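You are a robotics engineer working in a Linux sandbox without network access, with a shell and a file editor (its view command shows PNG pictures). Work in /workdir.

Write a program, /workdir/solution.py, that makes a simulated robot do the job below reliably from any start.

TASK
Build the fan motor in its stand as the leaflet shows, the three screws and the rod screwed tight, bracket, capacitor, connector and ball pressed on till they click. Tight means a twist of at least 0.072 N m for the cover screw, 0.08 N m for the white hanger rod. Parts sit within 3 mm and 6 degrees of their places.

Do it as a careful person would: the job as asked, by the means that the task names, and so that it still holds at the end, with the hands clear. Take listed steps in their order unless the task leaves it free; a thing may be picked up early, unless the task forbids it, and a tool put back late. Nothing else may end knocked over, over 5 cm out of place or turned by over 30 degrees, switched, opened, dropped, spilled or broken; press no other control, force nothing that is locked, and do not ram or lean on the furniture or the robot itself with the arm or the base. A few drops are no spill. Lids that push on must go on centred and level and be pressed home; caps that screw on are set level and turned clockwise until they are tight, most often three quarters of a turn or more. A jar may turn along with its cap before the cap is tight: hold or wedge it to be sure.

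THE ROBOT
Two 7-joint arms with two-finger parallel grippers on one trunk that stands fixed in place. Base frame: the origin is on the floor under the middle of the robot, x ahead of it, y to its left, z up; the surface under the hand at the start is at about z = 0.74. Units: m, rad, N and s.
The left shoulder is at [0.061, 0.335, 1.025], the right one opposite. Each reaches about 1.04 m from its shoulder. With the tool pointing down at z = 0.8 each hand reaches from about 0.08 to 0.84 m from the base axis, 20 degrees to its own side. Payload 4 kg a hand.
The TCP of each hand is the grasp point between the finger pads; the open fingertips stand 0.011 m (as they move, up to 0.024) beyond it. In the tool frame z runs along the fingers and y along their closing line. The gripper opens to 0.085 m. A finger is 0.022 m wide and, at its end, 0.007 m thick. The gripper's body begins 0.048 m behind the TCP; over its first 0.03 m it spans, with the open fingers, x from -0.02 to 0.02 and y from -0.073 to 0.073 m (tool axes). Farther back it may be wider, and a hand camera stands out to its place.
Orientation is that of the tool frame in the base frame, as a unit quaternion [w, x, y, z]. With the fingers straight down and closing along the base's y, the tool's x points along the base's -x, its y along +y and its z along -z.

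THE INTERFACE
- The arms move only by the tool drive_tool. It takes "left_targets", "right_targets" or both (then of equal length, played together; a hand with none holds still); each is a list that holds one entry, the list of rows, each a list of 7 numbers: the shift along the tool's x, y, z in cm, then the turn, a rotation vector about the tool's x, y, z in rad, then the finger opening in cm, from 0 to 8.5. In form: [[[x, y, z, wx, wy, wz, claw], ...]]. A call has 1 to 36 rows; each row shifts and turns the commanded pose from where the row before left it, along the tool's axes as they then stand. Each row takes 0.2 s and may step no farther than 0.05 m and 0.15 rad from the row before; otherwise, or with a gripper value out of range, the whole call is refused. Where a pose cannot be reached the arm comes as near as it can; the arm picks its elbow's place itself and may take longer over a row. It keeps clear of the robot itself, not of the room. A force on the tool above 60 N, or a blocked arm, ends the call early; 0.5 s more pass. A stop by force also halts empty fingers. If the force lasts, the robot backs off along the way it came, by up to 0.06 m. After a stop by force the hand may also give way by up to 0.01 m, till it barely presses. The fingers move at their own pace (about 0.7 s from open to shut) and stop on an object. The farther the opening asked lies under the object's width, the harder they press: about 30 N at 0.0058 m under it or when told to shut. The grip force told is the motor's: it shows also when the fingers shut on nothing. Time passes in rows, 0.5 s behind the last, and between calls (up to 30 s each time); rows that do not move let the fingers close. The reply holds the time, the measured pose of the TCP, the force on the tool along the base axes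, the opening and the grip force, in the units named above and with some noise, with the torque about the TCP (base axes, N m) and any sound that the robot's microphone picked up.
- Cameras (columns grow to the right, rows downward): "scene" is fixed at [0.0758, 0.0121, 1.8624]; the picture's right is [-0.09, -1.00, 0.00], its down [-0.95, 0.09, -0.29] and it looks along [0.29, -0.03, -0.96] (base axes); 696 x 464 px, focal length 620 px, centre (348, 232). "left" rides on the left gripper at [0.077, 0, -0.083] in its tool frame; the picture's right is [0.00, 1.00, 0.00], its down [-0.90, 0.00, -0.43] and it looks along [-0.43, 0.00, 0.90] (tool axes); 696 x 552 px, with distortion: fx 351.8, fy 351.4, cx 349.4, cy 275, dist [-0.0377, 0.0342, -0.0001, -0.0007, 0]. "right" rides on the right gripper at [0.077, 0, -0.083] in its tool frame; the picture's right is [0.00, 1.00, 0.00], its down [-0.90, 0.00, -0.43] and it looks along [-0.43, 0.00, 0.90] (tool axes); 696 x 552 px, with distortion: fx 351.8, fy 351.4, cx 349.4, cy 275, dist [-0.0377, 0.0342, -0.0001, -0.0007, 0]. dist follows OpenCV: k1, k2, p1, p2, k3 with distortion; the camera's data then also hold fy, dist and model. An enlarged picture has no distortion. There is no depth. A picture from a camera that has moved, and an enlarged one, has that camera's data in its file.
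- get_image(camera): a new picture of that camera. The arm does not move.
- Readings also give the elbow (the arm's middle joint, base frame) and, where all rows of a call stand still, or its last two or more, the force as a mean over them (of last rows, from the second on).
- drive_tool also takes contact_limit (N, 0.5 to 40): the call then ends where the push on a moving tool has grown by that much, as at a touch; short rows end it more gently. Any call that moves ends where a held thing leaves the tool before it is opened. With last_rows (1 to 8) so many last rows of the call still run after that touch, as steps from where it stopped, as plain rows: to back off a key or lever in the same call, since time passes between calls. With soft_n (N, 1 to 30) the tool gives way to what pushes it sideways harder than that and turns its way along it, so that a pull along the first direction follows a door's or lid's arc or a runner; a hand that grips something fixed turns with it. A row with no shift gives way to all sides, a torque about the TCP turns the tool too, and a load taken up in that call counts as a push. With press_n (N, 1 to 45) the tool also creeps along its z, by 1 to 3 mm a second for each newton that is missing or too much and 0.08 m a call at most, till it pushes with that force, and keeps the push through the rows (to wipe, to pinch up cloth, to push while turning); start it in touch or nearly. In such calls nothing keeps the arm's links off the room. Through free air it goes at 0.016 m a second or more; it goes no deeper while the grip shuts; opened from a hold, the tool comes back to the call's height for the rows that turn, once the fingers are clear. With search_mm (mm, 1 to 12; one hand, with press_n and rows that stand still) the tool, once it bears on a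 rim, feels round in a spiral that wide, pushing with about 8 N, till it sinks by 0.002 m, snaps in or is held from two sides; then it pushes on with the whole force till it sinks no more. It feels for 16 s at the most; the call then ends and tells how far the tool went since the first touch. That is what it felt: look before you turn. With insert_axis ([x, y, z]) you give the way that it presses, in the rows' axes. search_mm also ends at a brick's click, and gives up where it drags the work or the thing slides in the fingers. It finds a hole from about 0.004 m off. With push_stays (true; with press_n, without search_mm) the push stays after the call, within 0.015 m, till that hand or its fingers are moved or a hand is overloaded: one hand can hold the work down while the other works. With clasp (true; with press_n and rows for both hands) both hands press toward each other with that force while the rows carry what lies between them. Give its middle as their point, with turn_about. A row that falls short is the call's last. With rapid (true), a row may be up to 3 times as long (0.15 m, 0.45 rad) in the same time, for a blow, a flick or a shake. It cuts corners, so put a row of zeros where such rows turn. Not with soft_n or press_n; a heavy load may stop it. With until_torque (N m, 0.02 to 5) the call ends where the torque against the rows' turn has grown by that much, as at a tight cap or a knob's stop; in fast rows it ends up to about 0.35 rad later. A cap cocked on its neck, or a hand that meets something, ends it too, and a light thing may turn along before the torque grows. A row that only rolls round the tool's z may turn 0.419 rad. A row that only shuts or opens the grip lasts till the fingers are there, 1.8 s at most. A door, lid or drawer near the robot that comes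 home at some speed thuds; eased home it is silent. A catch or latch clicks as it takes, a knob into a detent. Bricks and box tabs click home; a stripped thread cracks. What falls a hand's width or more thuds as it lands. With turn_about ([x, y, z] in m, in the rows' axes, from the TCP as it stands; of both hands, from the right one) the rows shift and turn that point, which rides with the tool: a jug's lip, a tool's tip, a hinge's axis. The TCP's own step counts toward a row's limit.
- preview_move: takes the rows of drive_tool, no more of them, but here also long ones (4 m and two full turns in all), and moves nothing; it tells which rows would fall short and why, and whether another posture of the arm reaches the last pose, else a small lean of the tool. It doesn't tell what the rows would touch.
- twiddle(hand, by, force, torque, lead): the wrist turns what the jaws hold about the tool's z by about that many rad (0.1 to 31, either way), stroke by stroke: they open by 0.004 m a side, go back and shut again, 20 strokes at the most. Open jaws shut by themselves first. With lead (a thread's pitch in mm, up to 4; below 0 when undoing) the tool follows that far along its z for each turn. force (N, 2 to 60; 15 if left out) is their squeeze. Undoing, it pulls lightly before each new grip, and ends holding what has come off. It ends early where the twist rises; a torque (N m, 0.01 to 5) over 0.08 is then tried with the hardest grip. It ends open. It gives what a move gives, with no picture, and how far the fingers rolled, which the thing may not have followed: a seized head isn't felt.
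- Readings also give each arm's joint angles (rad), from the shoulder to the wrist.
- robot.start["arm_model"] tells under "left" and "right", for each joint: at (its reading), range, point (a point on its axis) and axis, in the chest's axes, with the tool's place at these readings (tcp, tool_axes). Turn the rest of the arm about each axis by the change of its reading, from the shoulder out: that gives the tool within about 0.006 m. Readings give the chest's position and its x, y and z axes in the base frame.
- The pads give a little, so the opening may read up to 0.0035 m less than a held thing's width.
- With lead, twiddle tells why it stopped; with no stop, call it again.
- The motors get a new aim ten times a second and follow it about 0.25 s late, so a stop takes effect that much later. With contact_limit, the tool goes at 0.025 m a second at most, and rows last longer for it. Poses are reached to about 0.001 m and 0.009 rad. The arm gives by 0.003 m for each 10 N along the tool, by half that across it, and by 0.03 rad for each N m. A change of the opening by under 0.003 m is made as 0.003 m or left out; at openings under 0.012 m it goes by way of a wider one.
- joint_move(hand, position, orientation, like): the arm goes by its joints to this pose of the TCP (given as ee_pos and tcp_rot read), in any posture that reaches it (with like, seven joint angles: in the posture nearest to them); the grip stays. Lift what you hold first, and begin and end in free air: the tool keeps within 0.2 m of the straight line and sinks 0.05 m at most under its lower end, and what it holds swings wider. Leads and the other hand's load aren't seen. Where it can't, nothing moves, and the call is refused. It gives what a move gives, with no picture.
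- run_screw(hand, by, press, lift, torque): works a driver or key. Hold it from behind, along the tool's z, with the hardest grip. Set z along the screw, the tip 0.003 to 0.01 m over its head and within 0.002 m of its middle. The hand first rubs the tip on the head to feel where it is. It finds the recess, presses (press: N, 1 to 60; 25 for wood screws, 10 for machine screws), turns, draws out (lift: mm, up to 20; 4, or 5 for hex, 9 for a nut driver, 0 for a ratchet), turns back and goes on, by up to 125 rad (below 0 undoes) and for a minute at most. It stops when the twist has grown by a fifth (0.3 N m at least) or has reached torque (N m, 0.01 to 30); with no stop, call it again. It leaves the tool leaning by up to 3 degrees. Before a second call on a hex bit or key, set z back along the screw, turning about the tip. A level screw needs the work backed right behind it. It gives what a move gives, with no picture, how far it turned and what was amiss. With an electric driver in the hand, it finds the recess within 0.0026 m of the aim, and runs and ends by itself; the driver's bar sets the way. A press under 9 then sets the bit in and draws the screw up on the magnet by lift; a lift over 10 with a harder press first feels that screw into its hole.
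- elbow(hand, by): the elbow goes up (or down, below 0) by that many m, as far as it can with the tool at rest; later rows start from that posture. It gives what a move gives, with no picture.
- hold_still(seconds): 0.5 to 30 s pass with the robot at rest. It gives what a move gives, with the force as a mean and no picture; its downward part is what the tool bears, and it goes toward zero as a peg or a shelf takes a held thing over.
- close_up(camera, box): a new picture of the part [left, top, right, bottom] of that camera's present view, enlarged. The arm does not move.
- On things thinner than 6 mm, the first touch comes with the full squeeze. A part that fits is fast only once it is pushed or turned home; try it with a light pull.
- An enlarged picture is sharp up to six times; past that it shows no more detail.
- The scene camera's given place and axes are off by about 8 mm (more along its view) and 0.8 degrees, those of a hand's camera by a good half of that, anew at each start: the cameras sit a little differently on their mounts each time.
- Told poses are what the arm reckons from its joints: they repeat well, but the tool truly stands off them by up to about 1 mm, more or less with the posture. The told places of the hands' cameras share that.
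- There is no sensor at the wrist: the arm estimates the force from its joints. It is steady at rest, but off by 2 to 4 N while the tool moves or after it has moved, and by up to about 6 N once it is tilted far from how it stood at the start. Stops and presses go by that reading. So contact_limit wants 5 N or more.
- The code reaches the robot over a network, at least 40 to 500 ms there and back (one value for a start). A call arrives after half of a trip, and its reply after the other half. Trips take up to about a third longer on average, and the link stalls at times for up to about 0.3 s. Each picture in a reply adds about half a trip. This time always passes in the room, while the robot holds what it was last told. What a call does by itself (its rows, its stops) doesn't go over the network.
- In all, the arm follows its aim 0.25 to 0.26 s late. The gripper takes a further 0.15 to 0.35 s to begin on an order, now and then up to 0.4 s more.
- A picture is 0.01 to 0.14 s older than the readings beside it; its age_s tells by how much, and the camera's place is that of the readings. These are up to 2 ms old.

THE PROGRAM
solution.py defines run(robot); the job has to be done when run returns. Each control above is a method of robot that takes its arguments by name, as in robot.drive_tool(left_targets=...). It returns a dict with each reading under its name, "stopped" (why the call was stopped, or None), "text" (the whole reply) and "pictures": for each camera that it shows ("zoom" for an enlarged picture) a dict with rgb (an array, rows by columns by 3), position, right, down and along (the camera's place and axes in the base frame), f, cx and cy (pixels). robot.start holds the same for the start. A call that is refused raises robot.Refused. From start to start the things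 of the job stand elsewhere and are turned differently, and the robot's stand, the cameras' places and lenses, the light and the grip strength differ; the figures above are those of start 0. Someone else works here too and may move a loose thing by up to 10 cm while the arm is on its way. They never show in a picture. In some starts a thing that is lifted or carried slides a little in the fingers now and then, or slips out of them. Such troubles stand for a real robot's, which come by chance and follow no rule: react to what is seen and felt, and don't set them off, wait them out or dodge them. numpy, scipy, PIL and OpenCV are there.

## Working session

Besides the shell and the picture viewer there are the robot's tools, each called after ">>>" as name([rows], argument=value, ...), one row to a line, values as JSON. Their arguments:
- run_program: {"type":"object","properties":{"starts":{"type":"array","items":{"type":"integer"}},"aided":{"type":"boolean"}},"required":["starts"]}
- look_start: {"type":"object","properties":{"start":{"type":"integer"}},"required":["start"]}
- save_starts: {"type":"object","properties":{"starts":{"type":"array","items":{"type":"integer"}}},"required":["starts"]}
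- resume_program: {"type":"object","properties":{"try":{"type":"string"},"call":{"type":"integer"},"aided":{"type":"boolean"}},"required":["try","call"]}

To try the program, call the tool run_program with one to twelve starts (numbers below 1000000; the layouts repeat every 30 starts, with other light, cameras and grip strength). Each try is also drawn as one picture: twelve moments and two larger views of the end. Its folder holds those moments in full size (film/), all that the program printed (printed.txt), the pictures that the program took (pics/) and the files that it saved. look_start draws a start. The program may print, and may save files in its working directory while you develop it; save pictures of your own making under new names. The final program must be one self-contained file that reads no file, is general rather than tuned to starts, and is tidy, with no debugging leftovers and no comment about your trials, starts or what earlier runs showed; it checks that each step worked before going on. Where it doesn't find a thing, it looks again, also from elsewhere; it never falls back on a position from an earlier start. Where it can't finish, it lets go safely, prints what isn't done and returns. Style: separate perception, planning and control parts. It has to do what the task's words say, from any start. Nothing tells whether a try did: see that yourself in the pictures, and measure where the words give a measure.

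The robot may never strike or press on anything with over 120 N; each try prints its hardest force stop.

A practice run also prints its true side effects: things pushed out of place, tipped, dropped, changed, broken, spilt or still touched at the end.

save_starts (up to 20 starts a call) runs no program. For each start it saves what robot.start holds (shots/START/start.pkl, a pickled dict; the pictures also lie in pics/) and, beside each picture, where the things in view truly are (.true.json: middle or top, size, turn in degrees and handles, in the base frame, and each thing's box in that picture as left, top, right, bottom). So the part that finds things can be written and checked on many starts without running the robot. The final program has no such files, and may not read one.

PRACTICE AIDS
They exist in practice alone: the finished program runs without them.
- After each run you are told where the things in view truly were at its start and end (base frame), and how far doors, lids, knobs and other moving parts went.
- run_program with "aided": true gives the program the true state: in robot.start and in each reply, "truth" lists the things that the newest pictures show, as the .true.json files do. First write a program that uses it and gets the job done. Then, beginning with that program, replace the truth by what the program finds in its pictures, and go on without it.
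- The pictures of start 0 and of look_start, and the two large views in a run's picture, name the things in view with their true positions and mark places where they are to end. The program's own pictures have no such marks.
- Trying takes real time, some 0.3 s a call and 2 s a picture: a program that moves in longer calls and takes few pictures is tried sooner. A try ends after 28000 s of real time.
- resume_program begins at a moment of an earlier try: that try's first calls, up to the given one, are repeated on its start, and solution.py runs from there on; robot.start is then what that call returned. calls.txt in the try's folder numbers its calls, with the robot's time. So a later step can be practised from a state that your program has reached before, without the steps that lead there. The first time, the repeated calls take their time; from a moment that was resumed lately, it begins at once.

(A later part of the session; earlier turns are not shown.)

>>> run_program(starts=[47,40,49,34,37,44,52,33,36,39], aided=true)

```text
start 47: the program ran to its end; ended at 2096 s after 926 calls; force stops 0; side effects: none; picture: runs/032_start47/film.png
truly, at the start (base frame, m): ball bearing middle [0.488, 0.263, 0.753], turned -90.0 degrees; rotor ring middle [0.553, 0.483, 0.755], turned -90.0 degrees; wound stator middle [0.703, 0.483, 0.802], turned -90.0 degrees; brass spacer middle [0.686, 0.583, 0.745], turned 133.0 degrees; ball bearing middle [0.488, 0.333, 0.753], turned -90.0 degrees; upper motor cover middle [0.667, 0.318, 0.766], turned -90.0 degrees; black collar middle [0.486, -0.23, 0.757], turned -147.0 degrees; white bell cover middle [0.713, -0.078, 0.783], turned -90.0 degrees; cover screw middle [0.469, -0.151, 0.752],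 turned -169.0 degrees; cover screw middle [0.524, -0.029, 0.751], turned 79.0 degrees; cover screw middle [0.485, -0.016, 0.751], turned 48.0 degrees; clip bracket middle [0.613, -0.068, 0.755], turned -90.0 degrees; black box capacitor middle [0.613, -0.148, 0.761], turned -90.0 degrees; blue connector middle [0.739, -0.297, 0.757], turned -7.0 degrees; white hanger rod middle [0.728, -0.183, 0.807], turned -90.0 degrees; black hanger ball middle [0.7, -0.238, 0.759], turned 103.0 degrees
truly, at the end (base frame, m): ball bearing middle [0.619, 0.108, 0.763], turned -31.0 degrees; rotor ring middle [0.619, 0.108, 0.781], turned -69.0 degrees; wound stator middle [0.619, 0.108, 0.812], turned -49.0 degrees; brass spacer middle [0.62, 0.108, 0.798], turned 93.0 degrees; ball bearing middle [0.619, 0.108, 0.808], turned -24.0 degrees; upper motor cover middle [0.628, 0.108, 0.799], turned -90.0 degrees; white bell cover middle [0.62, 0.108, 0.859], turned -70.0 degrees; cover screw middle [0.697, 0.108, 0.786], turned 40.0 degrees; cover screw middle [0.58, 0.04, 0.786], turned -70.0 degrees; clip bracket middle [0.619, 0.108, 0.839], turned -90.0 degrees; black box capacitor middle [0.619, 0.134, 0.848], turned 90.0 degrees; white hanger rod middle [0.619, 0.108, 0.905], turned -109.0 degrees; black hanger ball middle [0.619, 0.108, 0.958], turned 103.0 degrees; yellow screwdriver middle [0.545, -0.152, 0.768], turned 90.0 degrees

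start 40: the program ran to its end; ended at 2542 s after 1154 calls; force stops 0; side effects: none; picture: runs/032_start40/film.png
truly, at the start (base frame, m): ball bearing middle [0.438, 0.263, 0.753], turned -90.0 degrees; rotor ring middle [0.503, 0.483, 0.755], turned -90.0 degrees; wound stator middle [0.709, 0.517, 0.8], turned -68.0 degrees; brass spacer middle [0.438, 0.398, 0.753], turned -90.0 degrees; ball bearing middle [0.438, 0.333, 0.753], turned -90.0 degrees; upper motor cover middle [0.617, 0.318, 0.766], turned -90.0 degrees; black collar middle [0.56, -0.046, 0.757], turned -159.0 degrees; white bell cover middle [0.663, -0.078, 0.783], turned -90.0 degrees; cover screw middle [0.438, -0.048, 0.758], turned -90.0 degrees; cover screw middle [0.439, -0.178, 0.752], turned 69.0 degrees; cover screw middle [0.426, -0.018, 0.752], turned -2.0 degrees; clip bracket middle [0.413, -0.241, 0.755], turned 13.0 degrees; black box capacitor middle [0.562, -0.135, 0.756], turned 99.0 degrees; blue connector middle [0.571, -0.254, 0.757], turned -141.0 degrees; white hanger rod middle [0.678, -0.183, 0.807], turned -90.0 degrees; black hanger ball middle [0.648, -0.278, 0.759], turned -72.0 degrees
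truly, at the end (base frame, m): ball bearing middle [0.569, 0.108, 0.808], turned -25.0 degrees; rotor ring middle [0.569, 0.108, 0.781], turned -72.0 degrees; wound stator middle [0.569, 0.108, 0.812], turned -27.0 degrees; brass spacer middle [0.569, 0.108, 0.798], turned -51.0 degrees; ball bearing middle [0.569, 0.108, 0.763], turned -29.0 degrees; upper motor cover middle [0.578, 0.108, 0.799], turned -90.0 degrees; black collar middle [0.569, 0.108, 0.823], turned -77.0 degrees; white bell cover middle [0.569, 0.109, 0.859], turned -70.0 degrees; cover screw middle [0.647, 0.108, 0.786], turned 79.0 degrees; cover screw middle [0.53, 0.175, 0.786], turned -33.0 degrees; cover screw middle [0.53, 0.04, 0.786], turned -68.0 degrees; black box capacitor middle [0.569, 0.134, 0.848], turned -89.0 degrees; blue connector middle [0.569, 0.082, 0.844], turned 91.0 degrees; white hanger rod middle [0.569, 0.108, 0.905], turned -109.0 degrees; black hanger ball middle [0.523, -0.111, 0.759], turned -115.0 degrees; yellow screwdriver middle [0.496, -0.152, 0.768], turned 90.0 degrees
lower bearing: the bearing has moved
upper bearing: the bearing was not where it had been seen
screw 2: the right hand was stopped: stopped in row 3 (right hand): the held thing left the tool; the commanded pose is now the measured one
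screw 2: the right hand was stopped: stopped in row 4 (right hand): the held thing left the tool; the commanded pose is now the measured one
screw 2: the right hand was stopped: stopped in row 4 (right hand): the held thing left the tool; the commanded pose is now the measured one
screw 2: the fingers missed the screw
bracket: the right hand was stopped: stopped in row 5 (right hand): the held thing left the tool; the commanded pose is now the measured one
bracket: the right hand was stopped: stopped in row 5 (right hand): the held thing left the tool; the commanded pose is now the measured one
ball: the right hand was stopped: stopped in row 7 (right hand): the held thing left the tool; the commanded pose is now the measured one
ball: there is no room for the fingers at the ball
ball: there is no room for the fingers at the ball
ball: there is no room for the fingers at the ball
ball: there is no room for the fingers at the ball
ball: there is no room for the fingers at the ball
ball: there is no room for the fingers at the ball
ball: there is no room for the fingers at the ball
ball: there is no room for the fingers at the ball
ball: there is no room for the fingers at the ball
giving up at the ball; not done: ball

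start 49: the program ran to its end; ended at 2082 s after 971 calls; force stops 0; side effects: none; picture: runs/032_start49/film.png
truly, at the start (base frame, m): ball bearing middle [0.438, 0.263, 0.753], turned -90.0 degrees; rotor ring middle [0.503, 0.483, 0.755], turned -90.0 degrees; wound stator middle [0.738, 0.481, 0.796], turned 95.0 degrees; brass spacer middle [0.396, 0.467, 0.75], turned 126.0 degrees; ball bearing middle [0.438, 0.333, 0.753], turned -90.0 degrees; upper motor cover middle [0.617, 0.318, 0.766], turned -90.0 degrees; black collar middle [0.476, -0.287, 0.757], turned -3.0 degrees; white bell cover middle [0.663, -0.078, 0.783], turned -90.0 degrees; cover screw middle [0.456, -0.244, 0.751], turned -133.0 degrees; cover screw middle [0.431, -0.241, 0.751], turned -121.0 degrees; cover screw middle [0.479, -0.022, 0.751], turned 151.0 degrees; clip bracket middle [0.563, -0.068, 0.755], turned -90.0 degrees; black box capacitor middle [0.563, -0.148, 0.761], turned -90.0 degrees; blue connector middle [0.617, -0.163, 0.757], turned 50.0 degrees; white hanger rod middle [0.678, -0.183, 0.807], turned -90.0 degrees; black hanger ball middle [0.588, -0.243, 0.759], turned 100.0 degrees
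truly, at the end (base frame, m): ball bearing middle [0.569, 0.108, 0.763], turned -32.0 degrees; rotor ring middle [0.569, 0.107, 0.781], turned -69.0 degrees; wound stator middle [0.569, 0.107, 0.812], turned 114.0 degrees; brass spacer middle [0.57, 0.108, 0.798], turned 164.0 degrees; ball bearing middle [0.569, 0.107, 0.808], turned -22.0 degrees; upper motor cover middle [0.578, 0.107, 0.799], turned -90.0 degrees; white bell cover middle [0.57, 0.107, 0.859], turned -111.0 degrees; cover screw middle [0.53, 0.04, 0.786], turned 69.0 degrees; cover screw middle [0.53, 0.175, 0.786], turned 116.0 degrees; cover screw middle [0.647, 0.108, 0.786], turned 13.0 degrees; clip bracket middle [0.569, 0.107, 0.839], turned -90.0 degrees; black box capacitor middle [0.569, 0.133, 0.848], turned 91.0 degrees; blue connector middle [0.57, 0.081, 0.844], turned 90.0 degrees; white hanger rod middle [0.569, 0.107, 0.905], turned -110.0 degrees; black hanger ball middle [0.569, 0.107, 0.958], turned 120.0 degrees; yellow screwdriver middle [0.496, -0.152, 0.768], turned 90.0 degrees
spacer: the spacer has moved

start 34: the program ran to its end; ended at 2197 s after 977 calls; force stops 0; side effects: none; picture: runs/032_start34/film.png
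truly, at the start (base frame, m): ball bearing middle [0.288, 0.163, 0.753], turned -90.0 degrees; rotor ring middle [0.353, 0.383, 0.755], turned -90.0 degrees; wound stator middle [0.617, 0.417, 0.792], turned -180.0 degrees; brass spacer middle [0.288, 0.298, 0.753], turned -90.0 degrees; ball bearing middle [0.288, 0.233, 0.753], turned -90.0 degrees; upper motor cover middle [0.467, 0.218, 0.766], turned -90.0 degrees; black collar middle [0.288, -0.283, 0.757], turned -90.0 degrees; white bell cover middle [0.513, -0.178, 0.783], turned -90.0 degrees; cover screw middle [0.305, -0.248, 0.752], turned 66.0 degrees; cover screw middle [0.288, -0.183, 0.758], turned -90.0 degrees; cover screw middle [0.288, -0.218, 0.758], turned -90.0 degrees; clip bracket middle [0.413, -0.168, 0.755], turned -90.0 degrees; black box capacitor middle [0.402, -0.257, 0.756], turned -118.0 degrees; blue connector middle [0.414, -0.412, 0.757], turned 113.0 degrees; white hanger rod middle [0.528, -0.283, 0.807], turned -90.0 degrees; black hanger ball middle [0.521, -0.352, 0.759], turned 60.0 degrees
truly, at the end (base frame, m): ball bearing middle [0.419, 0.008, 0.808], turned -4.0 degrees; rotor ring middle [0.419, 0.007, 0.781], turned -31.0 degrees; wound stator middle [0.419, 0.008, 0.812], turned -139.0 degrees; brass spacer middle [0.419, 0.008, 0.798], turned -89.0 degrees; ball bearing middle [0.419, 0.008, 0.763], turned -8.0 degrees; upper motor cover middle [0.428, 0.008, 0.799], turned -90.0 degrees; black collar middle [0.419, 0.008, 0.823], turned -147.0 degrees; white bell cover middle [0.419, 0.008, 0.859], turned -150.0 degrees; cover screw middle [0.38, -0.06, 0.786], turned 96.0 degrees; cover screw middle [0.497, 0.008, 0.786], turned -18.0 degrees; cover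 screw middle [0.38, 0.075, 0.786], turned -175.0 degrees; clip bracket middle [0.419, 0.008, 0.839], turned -90.0 degrees; black box capacitor middle [0.419, 0.034, 0.848], turned -90.0 degrees; white hanger rod middle [0.419, 0.008, 0.905], turned -149.0 degrees; black hanger ball middle [0.419, 0.008, 0.958], turned 0.0 degrees; yellow screwdriver middle [0.346, -0.252, 0.768], turned 90.0 degrees
spacer: the spacer has moved
spacer: the spacer was not where it had been seen
capacitor: the fingers met something at the capacitor
capacitor: the fingers met something at the capacitor

start 37: the program ran to its end; ended at 2098 s after 953 calls; force stops 0; side effects: none; picture: runs/032_start37/film.png
truly, at the start (base frame, m): ball bearing middle [0.338, 0.313, 0.753], turned -90.0 degrees; rotor ring middle [0.403, 0.533, 0.755], turned -90.0 degrees; wound stator middle [0.637, 0.552, 0.796], turned 162.0 degrees; brass spacer middle [0.338, 0.448, 0.753], turned -90.0 degrees; ball bearing middle [0.296, 0.532, 0.751], turned 124.0 degrees; upper motor cover middle [0.517, 0.368, 0.766], turned -90.0 degrees; black collar middle [0.345, -0.166, 0.757], turned -69.0 degrees; white bell cover middle [0.563, -0.028, 0.783], turned -90.0 degrees; cover screw middle [0.338, 0.002, 0.758], turned -90.0 degrees; cover screw middle [0.475, -0.094, 0.752], turned -177.0 degrees; cover screw middle [0.337, -0.112, 0.752], turned -125.0 degrees; clip bracket middle [0.463, -0.018, 0.755], turned -90.0 degrees; black box capacitor middle [0.349, -0.224, 0.756], turned -6.0 degrees; blue connector middle [0.532, -0.256, 0.757], turned 29.0 degrees; white hanger rod middle [0.578, -0.133, 0.807], turned -90.0 degrees; black hanger ball middle [0.474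, -0.258, 0.759], turned -93.0 degrees
truly, at the end (base frame, m): ball bearing middle [0.469, 0.158, 0.763], turned -30.0 degrees; rotor ring middle [0.469, 0.158, 0.781], turned -89.0 degrees; wound stator middle [0.469, 0.158, 0.812], turned -159.0 degrees; brass spacer middle [0.47, 0.158, 0.798], turned -70.0 degrees; ball bearing middle [0.469, 0.158, 0.808], turned 169.0 degrees; upper motor cover middle [0.478, 0.158, 0.799], turned -90.0 degrees; black collar middle [0.469, 0.158, 0.823], turned -126.0 degrees; white bell cover middle [0.47, 0.158, 0.859], turned -10.0 degrees; cover screw middle [0.547, 0.158, 0.786], turned 77.0 degrees; cover screw middle [0.43, 0.225, 0.786], turned 34.0 degrees; cover screw middle [0.43, 0.09, 0.786], turned 69.0 degrees; clip bracket middle [0.469, 0.158, 0.839], turned -90.0 degrees; blue connector middle [0.469, 0.132, 0.844], turned -91.0 degrees; white hanger rod middle [0.469, 0.158, 0.905], turned -148.0 degrees; black hanger ball middle [0.469, 0.158, 0.958], turned -172.0 degrees; yellow screwdriver middle [0.396, -0.102, 0.768], turned 90.0 degrees
capacitor: the capacitor has moved
capacitor: the capacitor was not where it had been seen

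start 44: the program ran to its end; ended at 736 s after 407 calls; force stops 0; side effects: none; picture: runs/032_start44/film.png
truly, at the start (base frame, m): ball bearing middle [0.388, 0.213, 0.753], turned -90.0 degrees; rotor ring middle [0.453, 0.433, 0.755], turned -90.0 degrees; wound stator middle [0.684, 0.458, 0.792], turned -57.0 degrees; brass spacer middle [0.364, 0.408, 0.753], turned 119.0 degrees; ball bearing middle [0.498, 0.53, 0.75], turned -103.0 degrees; upper motor cover middle [0.567, 0.268, 0.766], turned -90.0 degrees; black collar middle [0.369, -0.069, 0.757], turned 93.0 degrees; white bell cover middle [0.667, -0.331, 0.783], turned 71.0 degrees; cover screw middle [0.544, -0.134, 0.751], turned -15.0 degrees; cover screw middle [0.481, -0.209, 0.751], turned -167.0 degrees; cover screw middle [0.489, -0.112, 0.751], turned 164.0 degrees; clip bracket middle [0.394, -0.282, 0.755], turned 86.0 degrees; black box capacitor middle [0.546, -0.094, 0.756], turned 142.0 degrees; blue connector middle [0.575, -0.223, 0.757], turned 104.0 degrees; white hanger rod middle [0.628, -0.233, 0.807], turned -90.0 degrees; black hanger ball middle [0.53, -0.33, 0.759], turned 25.0 degrees
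truly, at the end (base frame, m): ball bearing middle [0.518, 0.057, 0.763], turned -32.0 degrees; rotor ring middle [0.518, 0.057, 0.781], turned -50.0 degrees; wound stator middle [0.518, 0.057, 0.812], turned -17.0 degrees; brass spacer middle [0.518, 0.057, 0.798], turned 128.0 degrees; ball bearing middle [0.518, 0.057, 0.808], turned -105.0 degrees; upper motor cover middle [0.528, 0.057, 0.799], turned -90.0 degrees; black collar middle [0.369, -0.069, 0.757], turned 93.0 degrees; white bell cover middle [0.667, -0.331, 0.783], turned 71.0 degrees; cover screw middle [0.596, 0.057, 0.79], turned -87.0 degrees; cover screw middle [0.481, -0.209, 0.751], turned -167.0 degrees; cover screw middle [0.489, -0.112, 0.751], turned 164.0 degrees; clip bracket middle [0.394, -0.282, 0.755], turned 86.0 degrees; black box capacitor middle [0.546, -0.094, 0.756], turned 143.0 degrees; blue connector middle [0.575, -0.223, 0.757], turned 104.0 degrees; white hanger rod middle [0.628, -0.233, 0.807], turned -90.0 degrees; black hanger ball middle [0.53, -0.33, 0.759], turned 25.0 degrees
spacer: the spacer has moved
spacer: the spacer was not where it had been seen
screw 1: the right hand cannot reach [0.5 0.  1.1]
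screw 1: the right hand cannot reach [0.5 0.  1.1]
screw 1: the right hand cannot reach [0.5 0.  1.1]
screw 1: the right hand cannot reach [0.5 0.  1.1]
screw 1: the right hand cannot reach [0.5 0.  1.1]
screw 1: the right hand cannot reach [0.5 0.  1.1]
screw 1: the right hand cannot reach [0.5 0.  1.1]
screw 1: the right hand cannot reach [0.5 0.  1.1]
screw 1: the right hand cannot reach [0.5 0.  1.1]
screw 1: the right hand cannot reach [0.5 0.  1.1]
giving up at the screw 1; not done: screw 1, screw 2, screw 3, collar, bracket, capacitor, connector, rod, bell, ball

start 52: the program ran to its end; ended at 2094 s after 1033 calls; force stops 0; side effects: none; picture: runs/032_start52/film.png
truly, at the start (base frame, m): ball bearing middle [0.438, 0.163, 0.753], turned -90.0 degrees; rotor ring middle [0.503, 0.383, 0.755], turned -90.0 degrees; wound stator middle [0.653, 0.383, 0.802], turned -90.0 degrees; brass spacer middle [0.58, 0.482, 0.745], turned -93.0 degrees; ball bearing middle [0.409, 0.397, 0.753], turned 180.0 degrees; upper motor cover middle [0.617, 0.218, 0.766], turned -90.0 degrees; black collar middle [0.423, -0.333, 0.757], turned 56.0 degrees; white bell cover middle [0.663, -0.178, 0.783], turned -90.0 degrees; cover screw middle [0.424, -0.286, 0.752], turned -68.0 degrees; cover screw middle [0.448, -0.286, 0.752], turned -79.0 degrees; cover screw middle [0.579, -0.259, 0.752], turned 48.0 degrees; clip bracket middle [0.563, -0.168, 0.755], turned -90.0 degrees; black box capacitor middle [0.443, -0.252, 0.756], turned 71.0 degrees; blue connector middle [0.645, -0.388, 0.757], turned 30.0 degrees; white hanger rod middle [0.678, -0.283, 0.807], turned -90.0 degrees; black hanger ball middle [0.58, -0.402, 0.759],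 turned 83.0 degrees
truly, at the end (base frame, m): ball bearing middle [0.568, 0.007, 0.763], turned -6.0 degrees; rotor ring middle [0.568, 0.006, 0.781], turned -30.0 degrees; wound stator middle [0.568, 0.007, 0.812], turned -29.0 degrees; brass spacer middle [0.568, 0.007, 0.798], turned -131.0 degrees; ball bearing middle [0.568, 0.007, 0.808], turned -138.0 degrees; upper motor cover middle [0.577, 0.007, 0.799], turned -90.0 degrees; white bell cover middle [0.568, 0.007, 0.859], turned -150.0 degrees; cover screw middle [0.529, 0.074, 0.786], turned 119.0 degrees; cover screw middle [0.529, -0.061, 0.786], turned -142.0 degrees; cover screw middle [0.646, 0.007, 0.786], turned 35.0 degrees; clip bracket middle [0.568, 0.007, 0.839], turned -90.0 degrees; black box capacitor middle [0.568, 0.033, 0.848], turned -89.0 degrees; blue connector middle [0.568, -0.019, 0.844], turned -90.0 degrees; white hanger rod middle [0.568, 0.007, 0.905], turned -148.0 degrees; black hanger ball middle [0.568, 0.007, 0.958], turned 44.0 degrees; yellow screwdriver middle [0.496, -0.252, 0.768], turned 90.0 degrees
screw 3: the right hand was stopped: stopped in row 2 (right hand): the held thing left the tool; the commanded pose is now the measured one
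capacitor: the right hand was stopped: stopped in row 11 (right hand): the held thing left the tool; the commanded pose is now the measured one
capacitor: the right hand was stopped: stopped in row 22 (right hand): the held thing left the tool; the commanded pose is now the measured one

start 33: the program ran to its end; ended at 2261 s after 926 calls; force stops 0; side effects: none; picture: runs/032_start33/film.png
truly, at the start (base frame, m): ball bearing middle [0.438, 0.163, 0.753], turned -90.0 degrees; rotor ring middle [0.503, 0.383, 0.755], turned -90.0 degrees; wound stator middle [0.732, 0.406, 0.792], turned -111.0 degrees; brass spacer middle [0.413, 0.401, 0.753], turned 99.0 degrees; ball bearing middle [0.438, 0.233, 0.753], turned -90.0 degrees; upper motor cover middle [0.617, 0.218, 0.766], turned -90.0 degrees; black collar middle [0.438, -0.283, 0.757], turned -90.0 degrees; white bell cover middle [0.663, -0.178, 0.783], turned -90.0 degrees; cover screw middle [0.438, -0.148, 0.758], turned -90.0 degrees; cover screw middle [0.455, -0.382, 0.752], turned -157.0 degrees; cover screw middle [0.438, -0.218, 0.758], turned -90.0 degrees; clip bracket middle [0.557, -0.184, 0.755], turned 94.0 degrees; black box capacitor middle [0.49, -0.12, 0.756], turned 88.0 degrees; blue connector middle [0.55, -0.367, 0.757], turned 93.0 degrees; white hanger rod middle [0.678, -0.283, 0.807], turned -90.0 degrees; black hanger ball middle [0.578, -0.315, 0.759], turned -176.0 degrees
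truly, at the end (base frame, m): ball bearing middle [0.569, 0.008, 0.763], turned -6.0 degrees; rotor ring middle [0.569, 0.008, 0.781], turned -30.0 degrees; wound stator middle [0.569, 0.008, 0.812], turned -50.0 degrees; brass spacer middle [0.569, 0.008, 0.798], turned 105.0 degrees; ball bearing middle [0.569, 0.008, 0.808], turned -22.0 degrees; upper motor cover middle [0.578, 0.007, 0.799], turned -90.0 degrees; white bell cover middle [0.569, 0.008, 0.859], turned -149.0 degrees; cover screw middle [0.647, 0.008, 0.786], turned -16.0 degrees; cover screw middle [0.53, 0.075, 0.786], turned -36.0 degrees; clip bracket middle [0.569, 0.008, 0.839], turned -89.0 degrees; black box capacitor middle [0.569, 0.034, 0.848], turned -89.0 degrees; white hanger rod middle [0.569, 0.008, 0.905], turned -148.0 degrees; black hanger ball middle [0.569, 0.008, 0.958], turned 125.0 degrees; yellow screwdriver middle [0.497, -0.255, 0.768], turned 91.0 degrees; motor parts board middle [0.563, 0.298, 0.75], turned -90.0 degrees; hanger parts board middle [0.565, -0.284, 0.752], turned -89.0 degrees
spacer: the spacer has moved
spacer: the spacer was not where it had been seen
capacitor: the fingers met something at the capacitor

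start 36: the program ran to its end; ended at 2185 s after 1219 calls; force stops 0; side effects: none; picture: runs/032_start36/film.png
truly, at the start (base frame, m): ball bearing middle [0.338, 0.113, 0.753], turned -90.0 degrees; rotor ring middle [0.403, 0.333, 0.755], turned -90.0 degrees; wound stator middle [0.553, 0.333, 0.802], turned -90.0 degrees; brass spacer middle [0.289, 0.379, 0.745], turned 70.0 degrees; ball bearing middle [0.338, 0.183, 0.753], turned -90.0 degrees; upper motor cover middle [0.517, 0.168, 0.766], turned -90.0 degrees; black collar middle [0.333, -0.415, 0.757], turned 94.0 degrees; white bell cover middle [0.563, -0.228, 0.783], turned -90.0 degrees; cover screw middle [0.338, -0.198, 0.758], turned -90.0 degrees; cover screw middle [0.371, -0.435, 0.752], turned -144.0 degrees; cover screw middle [0.342, -0.359, 0.752], turned -147.0 degrees; clip bracket middle [0.463, -0.218, 0.755], turned -90.0 degrees; black box capacitor middle [0.328, -0.307, 0.756], turned 5.0 degrees; blue connector middle [0.499, -0.398, 0.757], turned 32.0 degrees; white hanger rod middle [0.578, -0.333, 0.807], turned -90.0 degrees; black hanger ball middle [0.562, -0.419, 0.759], turned -109.0 degrees
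truly, at the end (base frame, m): ball bearing middle [0.468, -0.044, 0.763], turned 9.0 degrees; rotor ring middle [0.468, -0.044, 0.781], turned -29.0 degrees; wound stator middle [0.469, -0.044, 0.812], turned -32.0 degrees; ball bearing middle [0.468, -0.044, 0.808], turned -11.0 degrees; upper motor cover middle [0.463, -0.036, 0.799], turned 30.0 degrees; black collar middle [0.468, -0.044, 0.823], turned -26.0 degrees; white bell cover middle [0.563, -0.228, 0.783], turned -90.0 degrees; cover screw middle [0.546, -0.044, 0.786], turned -28.0 degrees; cover screw middle [0.429, -0.111, 0.786], turned 166.0 degrees; cover screw middle [0.429, 0.024, 0.786], turned 104.0 degrees; clip bracket middle [0.469, -0.044, 0.839], turned -92.0 degrees; black box capacitor middle [0.469, -0.021, 0.848], turned 91.0 degrees; blue connector middle [0.468, -0.157, 0.755], turned -41.0 degrees; white hanger rod middle [0.578, -0.333, 0.807], turned -90.0 degrees; black hanger ball middle [0.562, -0.419, 0.759], turned -109.0 degrees; lower motor cover middle [0.477, -0.044, 0.766], turned -90.0 degrees
screw 3: the screw was not where it had been seen
collar: the right hand cannot reach [ 0.5 -0.   0.9]
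collar: the right hand cannot reach [ 0.5 -0.   0.9]
collar: the right hand cannot reach [ 0.5 -0.   0.9]
bracket: the right hand cannot reach [ 0.5 -0.2  0.9]
bracket: the right hand cannot reach [ 0.5 -0.2  0.9]
capacitor: the right hand cannot reach [0.5 0.1 0.9]
capacitor: the right hand cannot reach [0.5 0.1 0.9]
capacitor: the right hand cannot reach [0.5 0.1 0.9]
capacitor: the right hand cannot reach [0.5 0.1 0.9]
capacitor: the right hand cannot reach [0.5 0.1 0.9]
connector: the right hand cannot reach [ 0.5 -0.4  0.9]
connector: the right hand cannot reach [ 0.5 -0.4  0.9]
connector: the right hand cannot reach [ 0.5 -0.1  0.9]
connector: the right hand cannot reach [ 0.5 -0.3  0.9]
connector: the right hand cannot reach [ 0.5 -0.1  0.9]
connector: the right hand cannot reach [ 0.5 -0.1  0.9]
connector: the right hand cannot reach [ 0.5 -0.1  0.9]
connector: the right hand cannot reach [ 0.5 -0.3  0.9]
connector: the right hand cannot reach [ 0.5 -0.3  0.9]
connector: the right hand cannot reach [ 0.5 -0.1  0.9]
giving up at the connector; not done: connector, rod, bell, ball

start 39: the program ran to its end; ended at 2264 s after 1076 calls; force stops 0; side effects: none; picture: runs/032_start39/film.png
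truly, at the start (base frame, m): ball bearing middle [0.288, 0.263, 0.753], turned -90.0 degrees; rotor ring middle [0.353, 0.483, 0.755], turned -90.0 degrees; wound stator middle [0.503, 0.483, 0.802], turned -90.0 degrees; brass spacer middle [0.288, 0.398, 0.753], turned -90.0 degrees; ball bearing middle [0.288, 0.333, 0.753], turned -90.0 degrees; upper motor cover middle [0.467, 0.318, 0.766], turned -90.0 degrees; black collar middle [0.273, -0.158, 0.757], turned -35.0 degrees; white bell cover middle [0.513, -0.078, 0.783], turned -90.0 degrees; cover screw middle [0.305, -0.251, 0.752], turned -106.0 degrees; cover screw middle [0.288, -0.083, 0.758], turned -90.0 degrees; cover screw middle [0.284, -0.275, 0.752], turned -167.0 degrees; clip bracket middle [0.413, -0.068, 0.755], turned -90.0 degrees; black box capacitor middle [0.396, -0.141, 0.756], turned 61.0 degrees; blue connector middle [0.355, -0.299, 0.757], turned 75.0 degrees; white hanger rod middle [0.528, -0.183, 0.807], turned -90.0 degrees; black hanger ball middle [0.537, -0.246, 0.759], turned 52.0 degrees
truly, at the end (base frame, m): ball bearing middle [0.418, 0.108, 0.763], turned -34.0 degrees; rotor ring middle [0.418, 0.108, 0.781], turned -91.0 degrees; wound stator middle [0.419, 0.108, 0.812], turned -86.0 degrees; brass spacer middle [0.418, 0.109, 0.798], turned -51.0 degrees; ball bearing middle [0.418, 0.108, 0.808], turned -23.0 degrees; upper motor cover middle [0.428, 0.108, 0.799], turned -90.0 degrees; white bell cover middle [0.419, 0.108, 0.859], turned -170.0 degrees; cover screw middle [0.496, 0.108, 0.786], turned -62.0 degrees; clip bracket middle [0.419, 0.108, 0.839], turned -90.0 degrees; black box capacitor middle [0.418, 0.134, 0.848], turned 91.0 degrees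; white hanger rod middle [0.419, 0.108, 0.905], turned -103.0 degrees; black hanger ball middle [0.419, 0.108, 0.958], turned -7.0 degrees; yellow screwdriver middle [0.345, -0.152, 0.768], turned 90.0 degrees; motor parts board middle [0.413, 0.398, 0.75], turned -90.0 degrees; hanger parts board middle [0.413, -0.183, 0.752], turned -90.0 degrees
stator: the left hand was stopped: stopped in row 6 (left hand): the held thing left the tool; the commanded pose is now the measured one
stator: the left hand was stopped: stopped in row 1 (left hand): the held thing left the tool; the commanded pose is now the measured one
screw 2: the right hand was stopped: stopped in row 4 (right hand): the held thing left the tool; the commanded pose is now the measured one
screw 2: the right hand was stopped: stopped in row 4 (right hand): the held thing left the tool; the commanded pose is now the measured one
rod: the right hand was stopped: stopped in row 5 (right hand): the held thing left the tool; the commanded pose is now the measured one
```

```bash
cd /workdir; grep -n "MISSED\|PRINT" runs/032_start44/log.txt | head -8; W=220 dev/lg 032_start44 330 375 "zzz" | tail -50
```

```text
45: 175   358 PRINT spacer: the spacer has moved 
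47: 187   371 PRINT spacer: the spacer was not where it had been seen 
95: 346   654   MISSED aim right (477.6 22.6 1060.3) (-2.4 -9.7 -0.5) [ 0.4  0.3 -0.5  1.6  0.5  1.   2.2]
96: 347   655   MISSED aim right (477.6 22.6 1060.3) (-2.3 -9.4 -0.1) [ 0.4  0.3 -0.5  1.6  0.5  1.   2.2]
97: 350   659   MISSED aim right (477.5 22.8 1060.0) (-0.2 -0.3 -26.9) [ 0.4  0.4 -0.6  1.6  0.6  0.9  2.2]
98: 351   660   MISSED aim right (477.5 22.8 1060.0) (-0.2 -0.1 -27.0) [ 0.4  0.4 -0.6  1.6  0.6  0.9  2.2]
99: 352   661   MISSED aim right (477.3 22.7 1100.0) (0.0 -0.1 -67.0) [ 0.4  0.4 -0.6  1.6  0.6  0.9  2.2]
100: 353   662   MISSED aim right (477.3 22.7 1100.0) (0.0 -0.1 -67.0) [ 0.4  0.4 -0.6  1.6  0.6  0.9  2.2]
 333 626 spotted (0.2 0.6 1.7) [ 0.1 0.5 -0.5] [0.82, 0.66] truth d(-0.5 0.4 0.3) t41 y-99.0
 341 641 passed; in hand (0.1 0.0 35.7) opening 8.80
 346 654 MISSED aim right (477.6 22.6 1060.3) (-2.4 -9.7 -0.5) [ 0.4 0.3 -0.5 1.6 0.5 1. 2.2]
 347 655 MISSED aim right (477.6 22.6 1060.3) (-2.3 -9.4 -0.1) [ 0.4 0.3 -0.5 1.6 0.5 1. 2.2]
 350 659 MISSED aim right (477.5 22.8 1060.0) (-0.2 -0.3 -26.9) [ 0.4 0.4 -0.6 1.6 0.6 0.9 2.2]
 351 660 MISSED aim right (477.5 22.8 1060.0) (-0.2 -0.1 -27.0) [ 0.4 0.4 -0.6 1.6 0.6 0.9 2.2]
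 352 661 MISSED aim right (477.3 22.7 1100.0) (0.0 -0.1 -67.0) [ 0.4 0.4 -0.6 1.6 0.6 0.9 2.2]
 353 662 MISSED aim right (477.3 22.7 1100.0) (0.0 -0.1 -67.0) [ 0.4 0.4 -0.6 1.6 0.6 0.9 2.2]
 353 662 PRINT screw 1: the right hand cannot reach [0.5 0. 1.1] 
 355 665 MISSED aim right (477.3 22.6 1060.0) (0.0 0.1 -27.0) [ 0.4 0.4 -0.6 1.6 0.6 0.9 2.2]
 356 666 MISSED aim right (477.3 22.6 1060.0) (0.0 0.0 -27.0) [ 0.4 0.4 -0.6 1.6 0.6 0.9 2.2]
 357 667 MISSED aim right (477.3 22.6 1100.0) (0.0 0.0 -67.0) [ 0.4 0.4 -0.6 1.6 0.6 0.9 2.2]
 358 667 MISSED aim right (477.3 22.6 1100.0) (0.0 0.1 -67.0) [ 0.4 0.4 -0.6 1.6 0.6 0.9 2.2]
 358 667 PRINT screw 1: the right hand cannot reach [0.5 0. 1.1] 
 360 670 MISSED aim right (477.3 22.7 1060.0) (0.0 -0.1 -27.0) [ 0.4 0.4 -0.6 1.6 0.6 0.9 2.2]
 361 671 MISSED aim right (477.3 22.7 1060.0) (0.0 -0.1 -27.0) [ 0.4 0.4 -0.6 1.6 0.6 0.9 2.2]
 362 672 MISSED aim right (477.3 22.6 1100.0) (0.0 0.1 -67.0) [ 0.4 0.4 -0.6 1.6 0.6 0.9 2.2]
 363 673 MISSED aim right (477.3 22.6 1100.0) (0.0 0.1 -67.0) [ 0.4 0.4 -0.6 1.6 0.6 0.9 2.2]
 363 673 PRINT screw 1: the right hand cannot reach [0.5 0. 1.1] 
 365 676 MISSED aim right (477.3 22.7 1060.0) (0.0 -0.1 -27.0) [ 0.4 0.4 -0.6 1.6 0.6 0.9 2.2]
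 366 677 MISSED aim right (477.3 22.7 1060.0) (0.0 0.0 -27.0) [ 0.4 0.4 -0.6 1.6 0.6 0.9 2.2]
 367 678 MISSED aim right (477.3 22.7 1100.0) (0.0 0.0 -67.0) [ 0.4 0.4 -0.6 1.6 0.6 0.9 2.2]
 368 679 MISSED aim right (477.3 22.7 1100.0) (0.0 0.0 -67.0) [ 0.4 0.4 -0.6 1.6 0.6 0.9 2.2]
 368 679 PRINT screw 1: the right hand cannot reach [0.5 0. 1.1] 
 370 682 MISSED aim right (477.3 22.7 1060.0) (0.0 0.0 -27.0) [ 0.4 0.4 -0.6 1.6 0.6 0.9 2.2]
 371 683 MISSED aim right (477.3 22.7 1060.0) (0.0 0.0 -27.0) [ 0.4 0.4 -0.6 1.6 0.6 0.9 2.2]
 372 684 MISSED aim right (477.3 22.7 1100.0) (0.0 0.0 -67.0) [ 0.4 0.4 -0.6 1.6 0.6 0.9 2.2]
 373 684 MISSED aim right (477.3 22.7 1100.0) (0.0 -0.1 -67.0) [ 0.4 0.4 -0.6 1.6 0.6 0.9 2.2]
 373 684 PRINT screw 1: the right hand cannot reach [0.5 0. 1.1] 
 375 688 MISSED aim right (477.3 22.6 1060.0) (0.0 0.1 -27.0) [ 0.4 0.4 -0.6 1.6 0.6 0.9 2.2]
```

```bash
cd /workdir; grep -c MISSED runs/032_*/log.txt; grep "MISSED\|PRINT\|=====" runs/032_start36/log.txt | cut -c1-200 | head -60
```

```text
runs/032_start33/log.txt:3
runs/032_start34/log.txt:0
runs/032_start36/log.txt:57
runs/032_start37/log.txt:2
runs/032_start39/log.txt:4
runs/032_start40/log.txt:3
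runs/032_start44/log.txt:42
runs/032_start47/log.txt:5
runs/032_start49/log.txt:4
runs/032_start52/log.txt:5
  65   135 ===== lower bearing cpu 60 23:36
  98   216 ===== rotor ring cpu 63 23:37
 131   267 ===== stator cpu 65 23:37
 164   321 ===== spacer cpu 67 23:38
 198   377 ===== upper bearing cpu 69 23:38
 232   429 ===== upper cover cpu 71 23:39
 266   484 ===== screw 1 cpu 75 23:39
 356   710 ===== screw 2 cpu 78 23:44
 390   773   MISSED aim right (454.7 -67.8 1059.7) (-54.4 -210.2 -0.9) [ 0.9  0.9  2.   1.8  2.3 -2.  -3.1]
 391   774   MISSED aim right (454.7 -67.8 1059.7) (-55.1 -209.1 -1.8) [ 0.9  0.9  2.   1.8  2.3 -2.  -3.1]
 460   951 ===== screw 3 cpu 81 23:48
 480   982 PRINT screw 3: the screw was not where it had been seen 
 516  1042   MISSED aim right (396.4 -203.0 1059.6) (-27.5 -150.9 -1.5) [ 0.7  0.9  2.2  1.9  2.3 -2.  -3.1]
 517  1043   MISSED aim right (396.4 -203.0 1059.6) (-28.9 -150.1 -1.5) [ 0.7  0.9  2.2  1.9  2.3 -2.  -3.1]
 590  1234 ===== collar cpu 86 23:52
 610  1266   MISSED aim right (467.5 -42.9 927.1) (-41.9 -115.4 0.1) [ 1.2  1.4  2.1  1.9  1.9 -2.  -3.1]
 611  1267   MISSED aim right (467.5 -42.9 927.1) (-41.8 -115.5 0.2) [ 1.2  1.4  2.1  1.9  1.9 -2.  -3.1]
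 611  1267 PRINT collar: the right hand cannot reach [ 0.5 -0.   0.9] 
 641  1311   MISSED aim right (467.6 -42.8 927.2) (5.7 -164.2 0.2) [ 1.   1.4  2.1  1.8  1.9 -2.  -3.1]
 642  1312   MISSED aim right (467.6 -42.8 927.2) (5.1 -163.0 0.1) [ 1.   1.4  2.1  1.8  1.9 -2.  -3.1]
 642  1312 PRINT collar: the right hand cannot reach [ 0.5 -0.   0.9] 
 669  1354   MISSED aim right (467.1 -42.2 926.7) (3.3 -94.0 -0.1) [ 1.1  1.4  2.1  1.7  1.8 -2.  -3.1]
 670  1355   MISSED aim right (467.1 -42.2 926.7) (2.5 -94.3 -0.1) [ 1.1  1.4  2.1  1.7  1.8 -2.  -3.1]
 670  1355 PRINT collar: the right hand cannot reach [ 0.5 -0.   0.9] 
 708  1422   MISSED aim right (409.7 -125.4 1059.1) (-41.8 -220.9 -1.6) [ 0.8  0.9  2.3  1.9  2.3 -2.  -3.1]
 709  1423   MISSED aim right (409.7 -125.4 1059.1) (-42.1 -221.3 -1.6) [ 0.8  0.9  2.3  1.9  2.3 -2.  -3.1]
 728  1448 ===== bracket cpu 97 23:54
 740  1473   MISSED aim right (462.9 -217.5 864.6) (16.1 4.3 -0.2) [ 1.   1.5  2.1  1.8  1.8 -2.  -3.1]
 741  1474   MISSED aim right (462.9 -217.5 864.6) (14.4 1.9 0.2) [ 1.   1.5  2.1  1.9  1.8 -2.  -3.1]
 741  1474 PRINT bracket: the right hand cannot reach [ 0.5 -0.2  0.9] 
 754  1494   MISSED aim right (463.0 -217.7 864.3) (16.0 3.9 0.2) [ 1.   1.5  2.1  1.9  1.8 -2.1 -3.1]
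 755  1495   MISSED aim right (463.0 -217.7 864.3) (14.4 2.1 0.4) [ 1.   1.5  2.1  1.9  1.8 -2.  -3.1]
 755  1495 PRINT bracket: the right hand cannot reach [ 0.5 -0.2  0.9] 
 798  1561 ===== capacitor cpu 107 23:55
 853  1647   MISSED aim right (457.4 127.3 947.8) (1.1 -32.3 0.1) [ 1.8  1.8  2.3  1.8  1.6 -1.4 -3.1]
 854  1648   MISSED aim right (457.4 127.3 947.8) (0.7 -32.1 0.3) [ 1.8  1.8  2.3  1.8  1.6 -1.4 -3.1]
 854  1648 PRINT capacitor: the right hand cannot reach [0.5 0.1 0.9] 
 858  1654   MISSED aim right (473.8 115.7 948.1) (-15.9 -20.4 -1.1) [ 1.8  1.7  2.2  1.8  1.6 -1.4 -3.1]
 861  1657   MISSED aim right (473.8 115.7 948.1) (-15.5 -20.1 -1.1) [ 1.8  1.7  2.2  1.8  1.6 -1.4 -3.1]
 861  1657 PRINT capacitor: the right hand cannot reach [0.5 0.1 0.9] 
 863  1661   MISSED aim right (473.8 115.7 947.0) (-15.4 -19.7 -1.3) [ 1.8  1.7  2.2  1.8  1.6 -1.4 -3.1]
 864  1662   MISSED aim right (473.8 115.7 947.0) (-17.6 -18.1 -3.0) [ 1.8  1.7  2.2  1.8  1.6 -1.5 -3.1]
 864  1662 PRINT capacitor: the right hand cannot reach [0.5 0.1 0.9] 
 866  1666   MISSED aim right (473.8 115.7 944.0) (-18.3 -17.6 -0.8) [ 1.8  1.6  2.2  1.8  1.6 -1.4 -3.1]
 867  1667   MISSED aim right (473.8 115.7 944.0) (-18.0 -17.1 -1.3) [ 1.8  1.6  2.2  1.8  1.6 -1.4 -3.1]
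 867  1667 PRINT capacitor: the right hand cannot reach [0.5 0.1 0.9] 
 869  1672   MISSED aim right (473.8 115.7 942.7) (-18.8 -17.2 -0.6) [ 1.8  1.6  2.2  1.8  1.6 -1.5 -3.1]
 870  1672   MISSED aim right (473.8 115.7 942.7) (-19.6 -16.0 -1.5) [ 1.8  1.6  2.2  1.8  1.6 -1.5 -3.1]
 870  1672 PRINT capacitor: the right hand cannot reach [0.5 0.1 0.9] 
 920  1755   MISSED aim right (429.6 -119.0 1060.0) (-50.6 -216.9 -1.1) [ 0.8  0.9  2.2  1.9  2.3 -2.  -3.1]
 921  1756   MISSED aim right (429.6 -119.0 1060.0) (-50.8 -216.0 -1.0) [ 0.8  0.9  2.2  1.9  2.3 -2.  -3.1]
 934  1773   MISSED aim right (443.7 -124.1 1059.9) (-56.2 -208.3 -1.2) [ 0.8  0.9  2.2  1.8  2.3 -2.  -3.1]
 935  1773   MISSED aim right (443.7 -124.1 1059.9) (-56.7 -207.5 -0.9) [ 0.8  0.9  2.2  1.8  2.3 -2.1 -3.1]
 948  1789   MISSED aim right (429.7 -119.9 1060.2) (-49.8 -218.3 -1.3) [ 0.8  0.9  2.2  1.9  2.3 -2.  -3.1]
 949  1790   MISSED aim right (429.7 -119.9 1060.2) (-50.2 -217.5 -1.2) [ 0.8  0.9  2.2  1.9  2.3 -2.1 -3.1]
 966  1813   MISSED aim left (468.7 -18.1 903.0) (-0.8 1.1 -3.4) [ 0.8  0.7  0.2  1.4 -0.1  1.1 -2.2]
1000  1861 ===== connector cpu 127 23:58
1013  1883   MISSED aim right (498.9 -397.8 864.6) (23.9 -3.3 0.1) [ 0.5  1.5  2.1  1.7  1.7 -2.  -3.1]
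1014  1884   MISSED aim right (498.9 -397.8 864.6) (20.7 -3.8 0.0) [ 0.5  1.5  2.1  1.7  1.7 -2.  -3.1]
1014  1884 PRINT connector: the right hand cannot reach [ 0.5 -0.4  0.9] 
```

```bash
cd /workdir; cat dev/jl.py; W=200 dev/lg 032_start36 356 400 "zzz" | tail -30; python3 dev/jl.py 032_start36 right 368 398 | cut -c1-170
```

```text
import pickle,sys,numpy as np
np.set_printoptions(precision=2,suppress=True,linewidth=200)
def joints(run):
    f=open(f'/workdir/runs/{run}/joints.pkl','rb'); out=[]
    while True:
        try: out.append(pickle.load(f))
        except EOFError: return out
if __name__=='__main__':
    run,h,a,b=sys.argv[1],sys.argv[2],int(sys.argv[3]),int(sys.argv[4])
    for c,n,k,r in joints(run):
        if a<=c<=b and (h+'_targets' in k or k.get('hand')==h):
            print(c,n[:5],len(k[h+'_targets'][0]) if h+'_targets' in k else '',(np.array(r[h+'_ee_pos'])*1e3).round().astype(int),np.array(r[h+'_joint angles']),'el',(np.array(r[h+'_elbow'])*1e3).round().astype(int),'F',np.round(r[h+'_force']).astype(int),'o%.1f'%(r[h+'_opening']*1e3))
 356 710 gauged -0.70
 356 710 ===== screw 2 cpu 78 23:44
 362 717 examined right screw q 0.68 (341.6 -359.1 751.7) tilt 81.0 yaw 30.1 moved (1.1 -1.4 0.0) truth d(-0.4 -0.1 0.7) t81 y-90.0
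 362 717 grasp pass right in footing (-13.0 0.0 24.6) lean 0 tilt 0 roll 38 open 19.00
 366 723 hover (0.7 0.2 0.0) edge 0.39
 367 726 sank right left 2.00 at (330.9 -365.7 772.0)
 369 729 picked opening 3.50 in hand (2.7 0.0 22.9) grip 39.20
 372 739 !! elbow ['elbow']
 377 746 spotted (-1.7 0.2 0.6) [ 0.3 0.9 -0.8] [0.88, 0.65] truth d(-1.7 0.3 -0.7) t41 y-93.0
 385 761 passed; in hand (0.3 0.0 36.6) opening 8.90
 388 769 !! elbow ['elbow']
 390 773 MISSED aim right (454.7 -67.8 1059.7) (-54.4 -210.2 -0.9) [ 0.9 0.9 2. 1.8 2.3 -2. -3.1]
 391 774 MISSED aim right (454.7 -67.8 1059.7) (-55.1 -209.1 -1.8) [ 0.9 0.9 2. 1.8 2.3 -2. -3.1]
 394 776 !! elbow ['elbow']
 396 778 !! elbow ['elbow']
 398 782 !! elbow ['elbow']
 399 782 regard screw shift (0.9 -0.8 0.0) turn 0 edges [0.59] spot (-1.3 -0.9 2.5) (0.3 -0.5 0) q 0.59 eye None truth d(-0.7 -0.5 -0.3) t2 y18.0
 399 782 remeasured upper cover (1.4 1.6 0.0) yaw 0.7 edges [0.55]
368 drive 2 [ 331 -365  772] [-0.18  0.52 -0.06  2.42  0.15  0.2   0.5 ] el [ 266 -373 1389] F [0 1 4] o3.5
369 drive 5 [ 331 -366  804] [-0.22  0.42 -0.11  2.39  0.13  0.34  0.52] el [ 225 -372 1410] F [ 1 -2 -1] o3.5
370 drive 1 [ 331 -365  831] [-0.25  0.34 -0.14  2.36  0.1   0.45  0.55] el [ 192 -369 1422] F [ 0  0 -1] o3.5
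371 drive 17 [368 134 830] [ 0.2   0.86 -0.77  1.98  0.06 -0.    0.89] el [ 372 -275 1302] F [ 0 -1  1] o3.5
372 elbow  [369 134 830] [ 0.58  0.7  -0.18  2.    1.46 -0.41 -0.67] el [ 291 -186 1346] F [-3 -3  1] o3.5
382 drive 2 [368 134 830] [ 0.59  0.7  -0.17  2.    1.49 -0.41 -0.71] el [ 289 -184 1346] F [-2 -1  2] o12.7
383 drive 2 [368 101 868] [ 0.55  0.58 -0.13  2.05  1.67 -0.48 -0.87] el [ 260 -215 1376] F [-1  1  1] o12.7
384 drive 7 [ 368  100 1061] [ 0.71  0.24  0.09  1.78  2.33 -0.84 -1.72] el [ 140 -269 1433] F [0 0 1] o12.7
385 drive 24 [ 331 -554 1060] [-0.03  0.12  0.75  1.72  3.06 -1.34 -3.04] el [ 113 -339 1442] F [2 0 0] o12.7
390 drive 15 [ 401 -278 1059] [ 0.89  0.85  2.04  1.78  2.26 -2.05 -3.06] el [ 274  -90 1297] F [ 0 -1  0] o60.5
391 drive 2 [ 400 -277 1058] [ 0.89  0.85  2.04  1.78  2.25 -2.05 -3.06] el [ 273  -90 1297] F [ 1 -1  1] o60.5
392 drive 1 [ 400 -277 1059] [ 0.89  0.85  2.04  1.78  2.26 -2.05 -3.06] el [ 273  -90 1297] F [ 2 -1  1] o60.5
393 drive 2 [ 389 -321 1060] [ 0.86  0.76  1.99  1.78  2.35 -1.94 -2.98] el [ 264 -116 1324] F [0 1 1] o60.5
394 elbow  [ 389 -321 1060] [ 0.9   0.69  1.93  1.78  2.38 -1.86 -3.05] el [ 242 -125 1344] F [1 0 1] o60.5
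395 drive 2 [ 373 -384 1060] [ 0.81  0.62  1.91  1.79  2.48 -1.76 -2.89] el [ 242 -157 1363] F [1 0 2] o60.5
396 elbow  [ 373 -383 1060] [ 0.88  0.49  1.81  1.79  2.56 -1.65 -3.04] el [ 200 -181 1393] F [ 1 -1  1] o60.5
397 drive 6 [ 330 -552 1061] [ 0.46  0.51  1.76  1.73  2.63 -1.52 -2.48] el [ 255 -247 1388] F [ 0 -1  0] o60.5
398 elbow  [ 330 -552 1060] [ 0.43  0.22  1.37  1.73  2.92 -1.37 -2.85] el [ 152 -299 1434] F [ 0 -2 -1] o60.5
```

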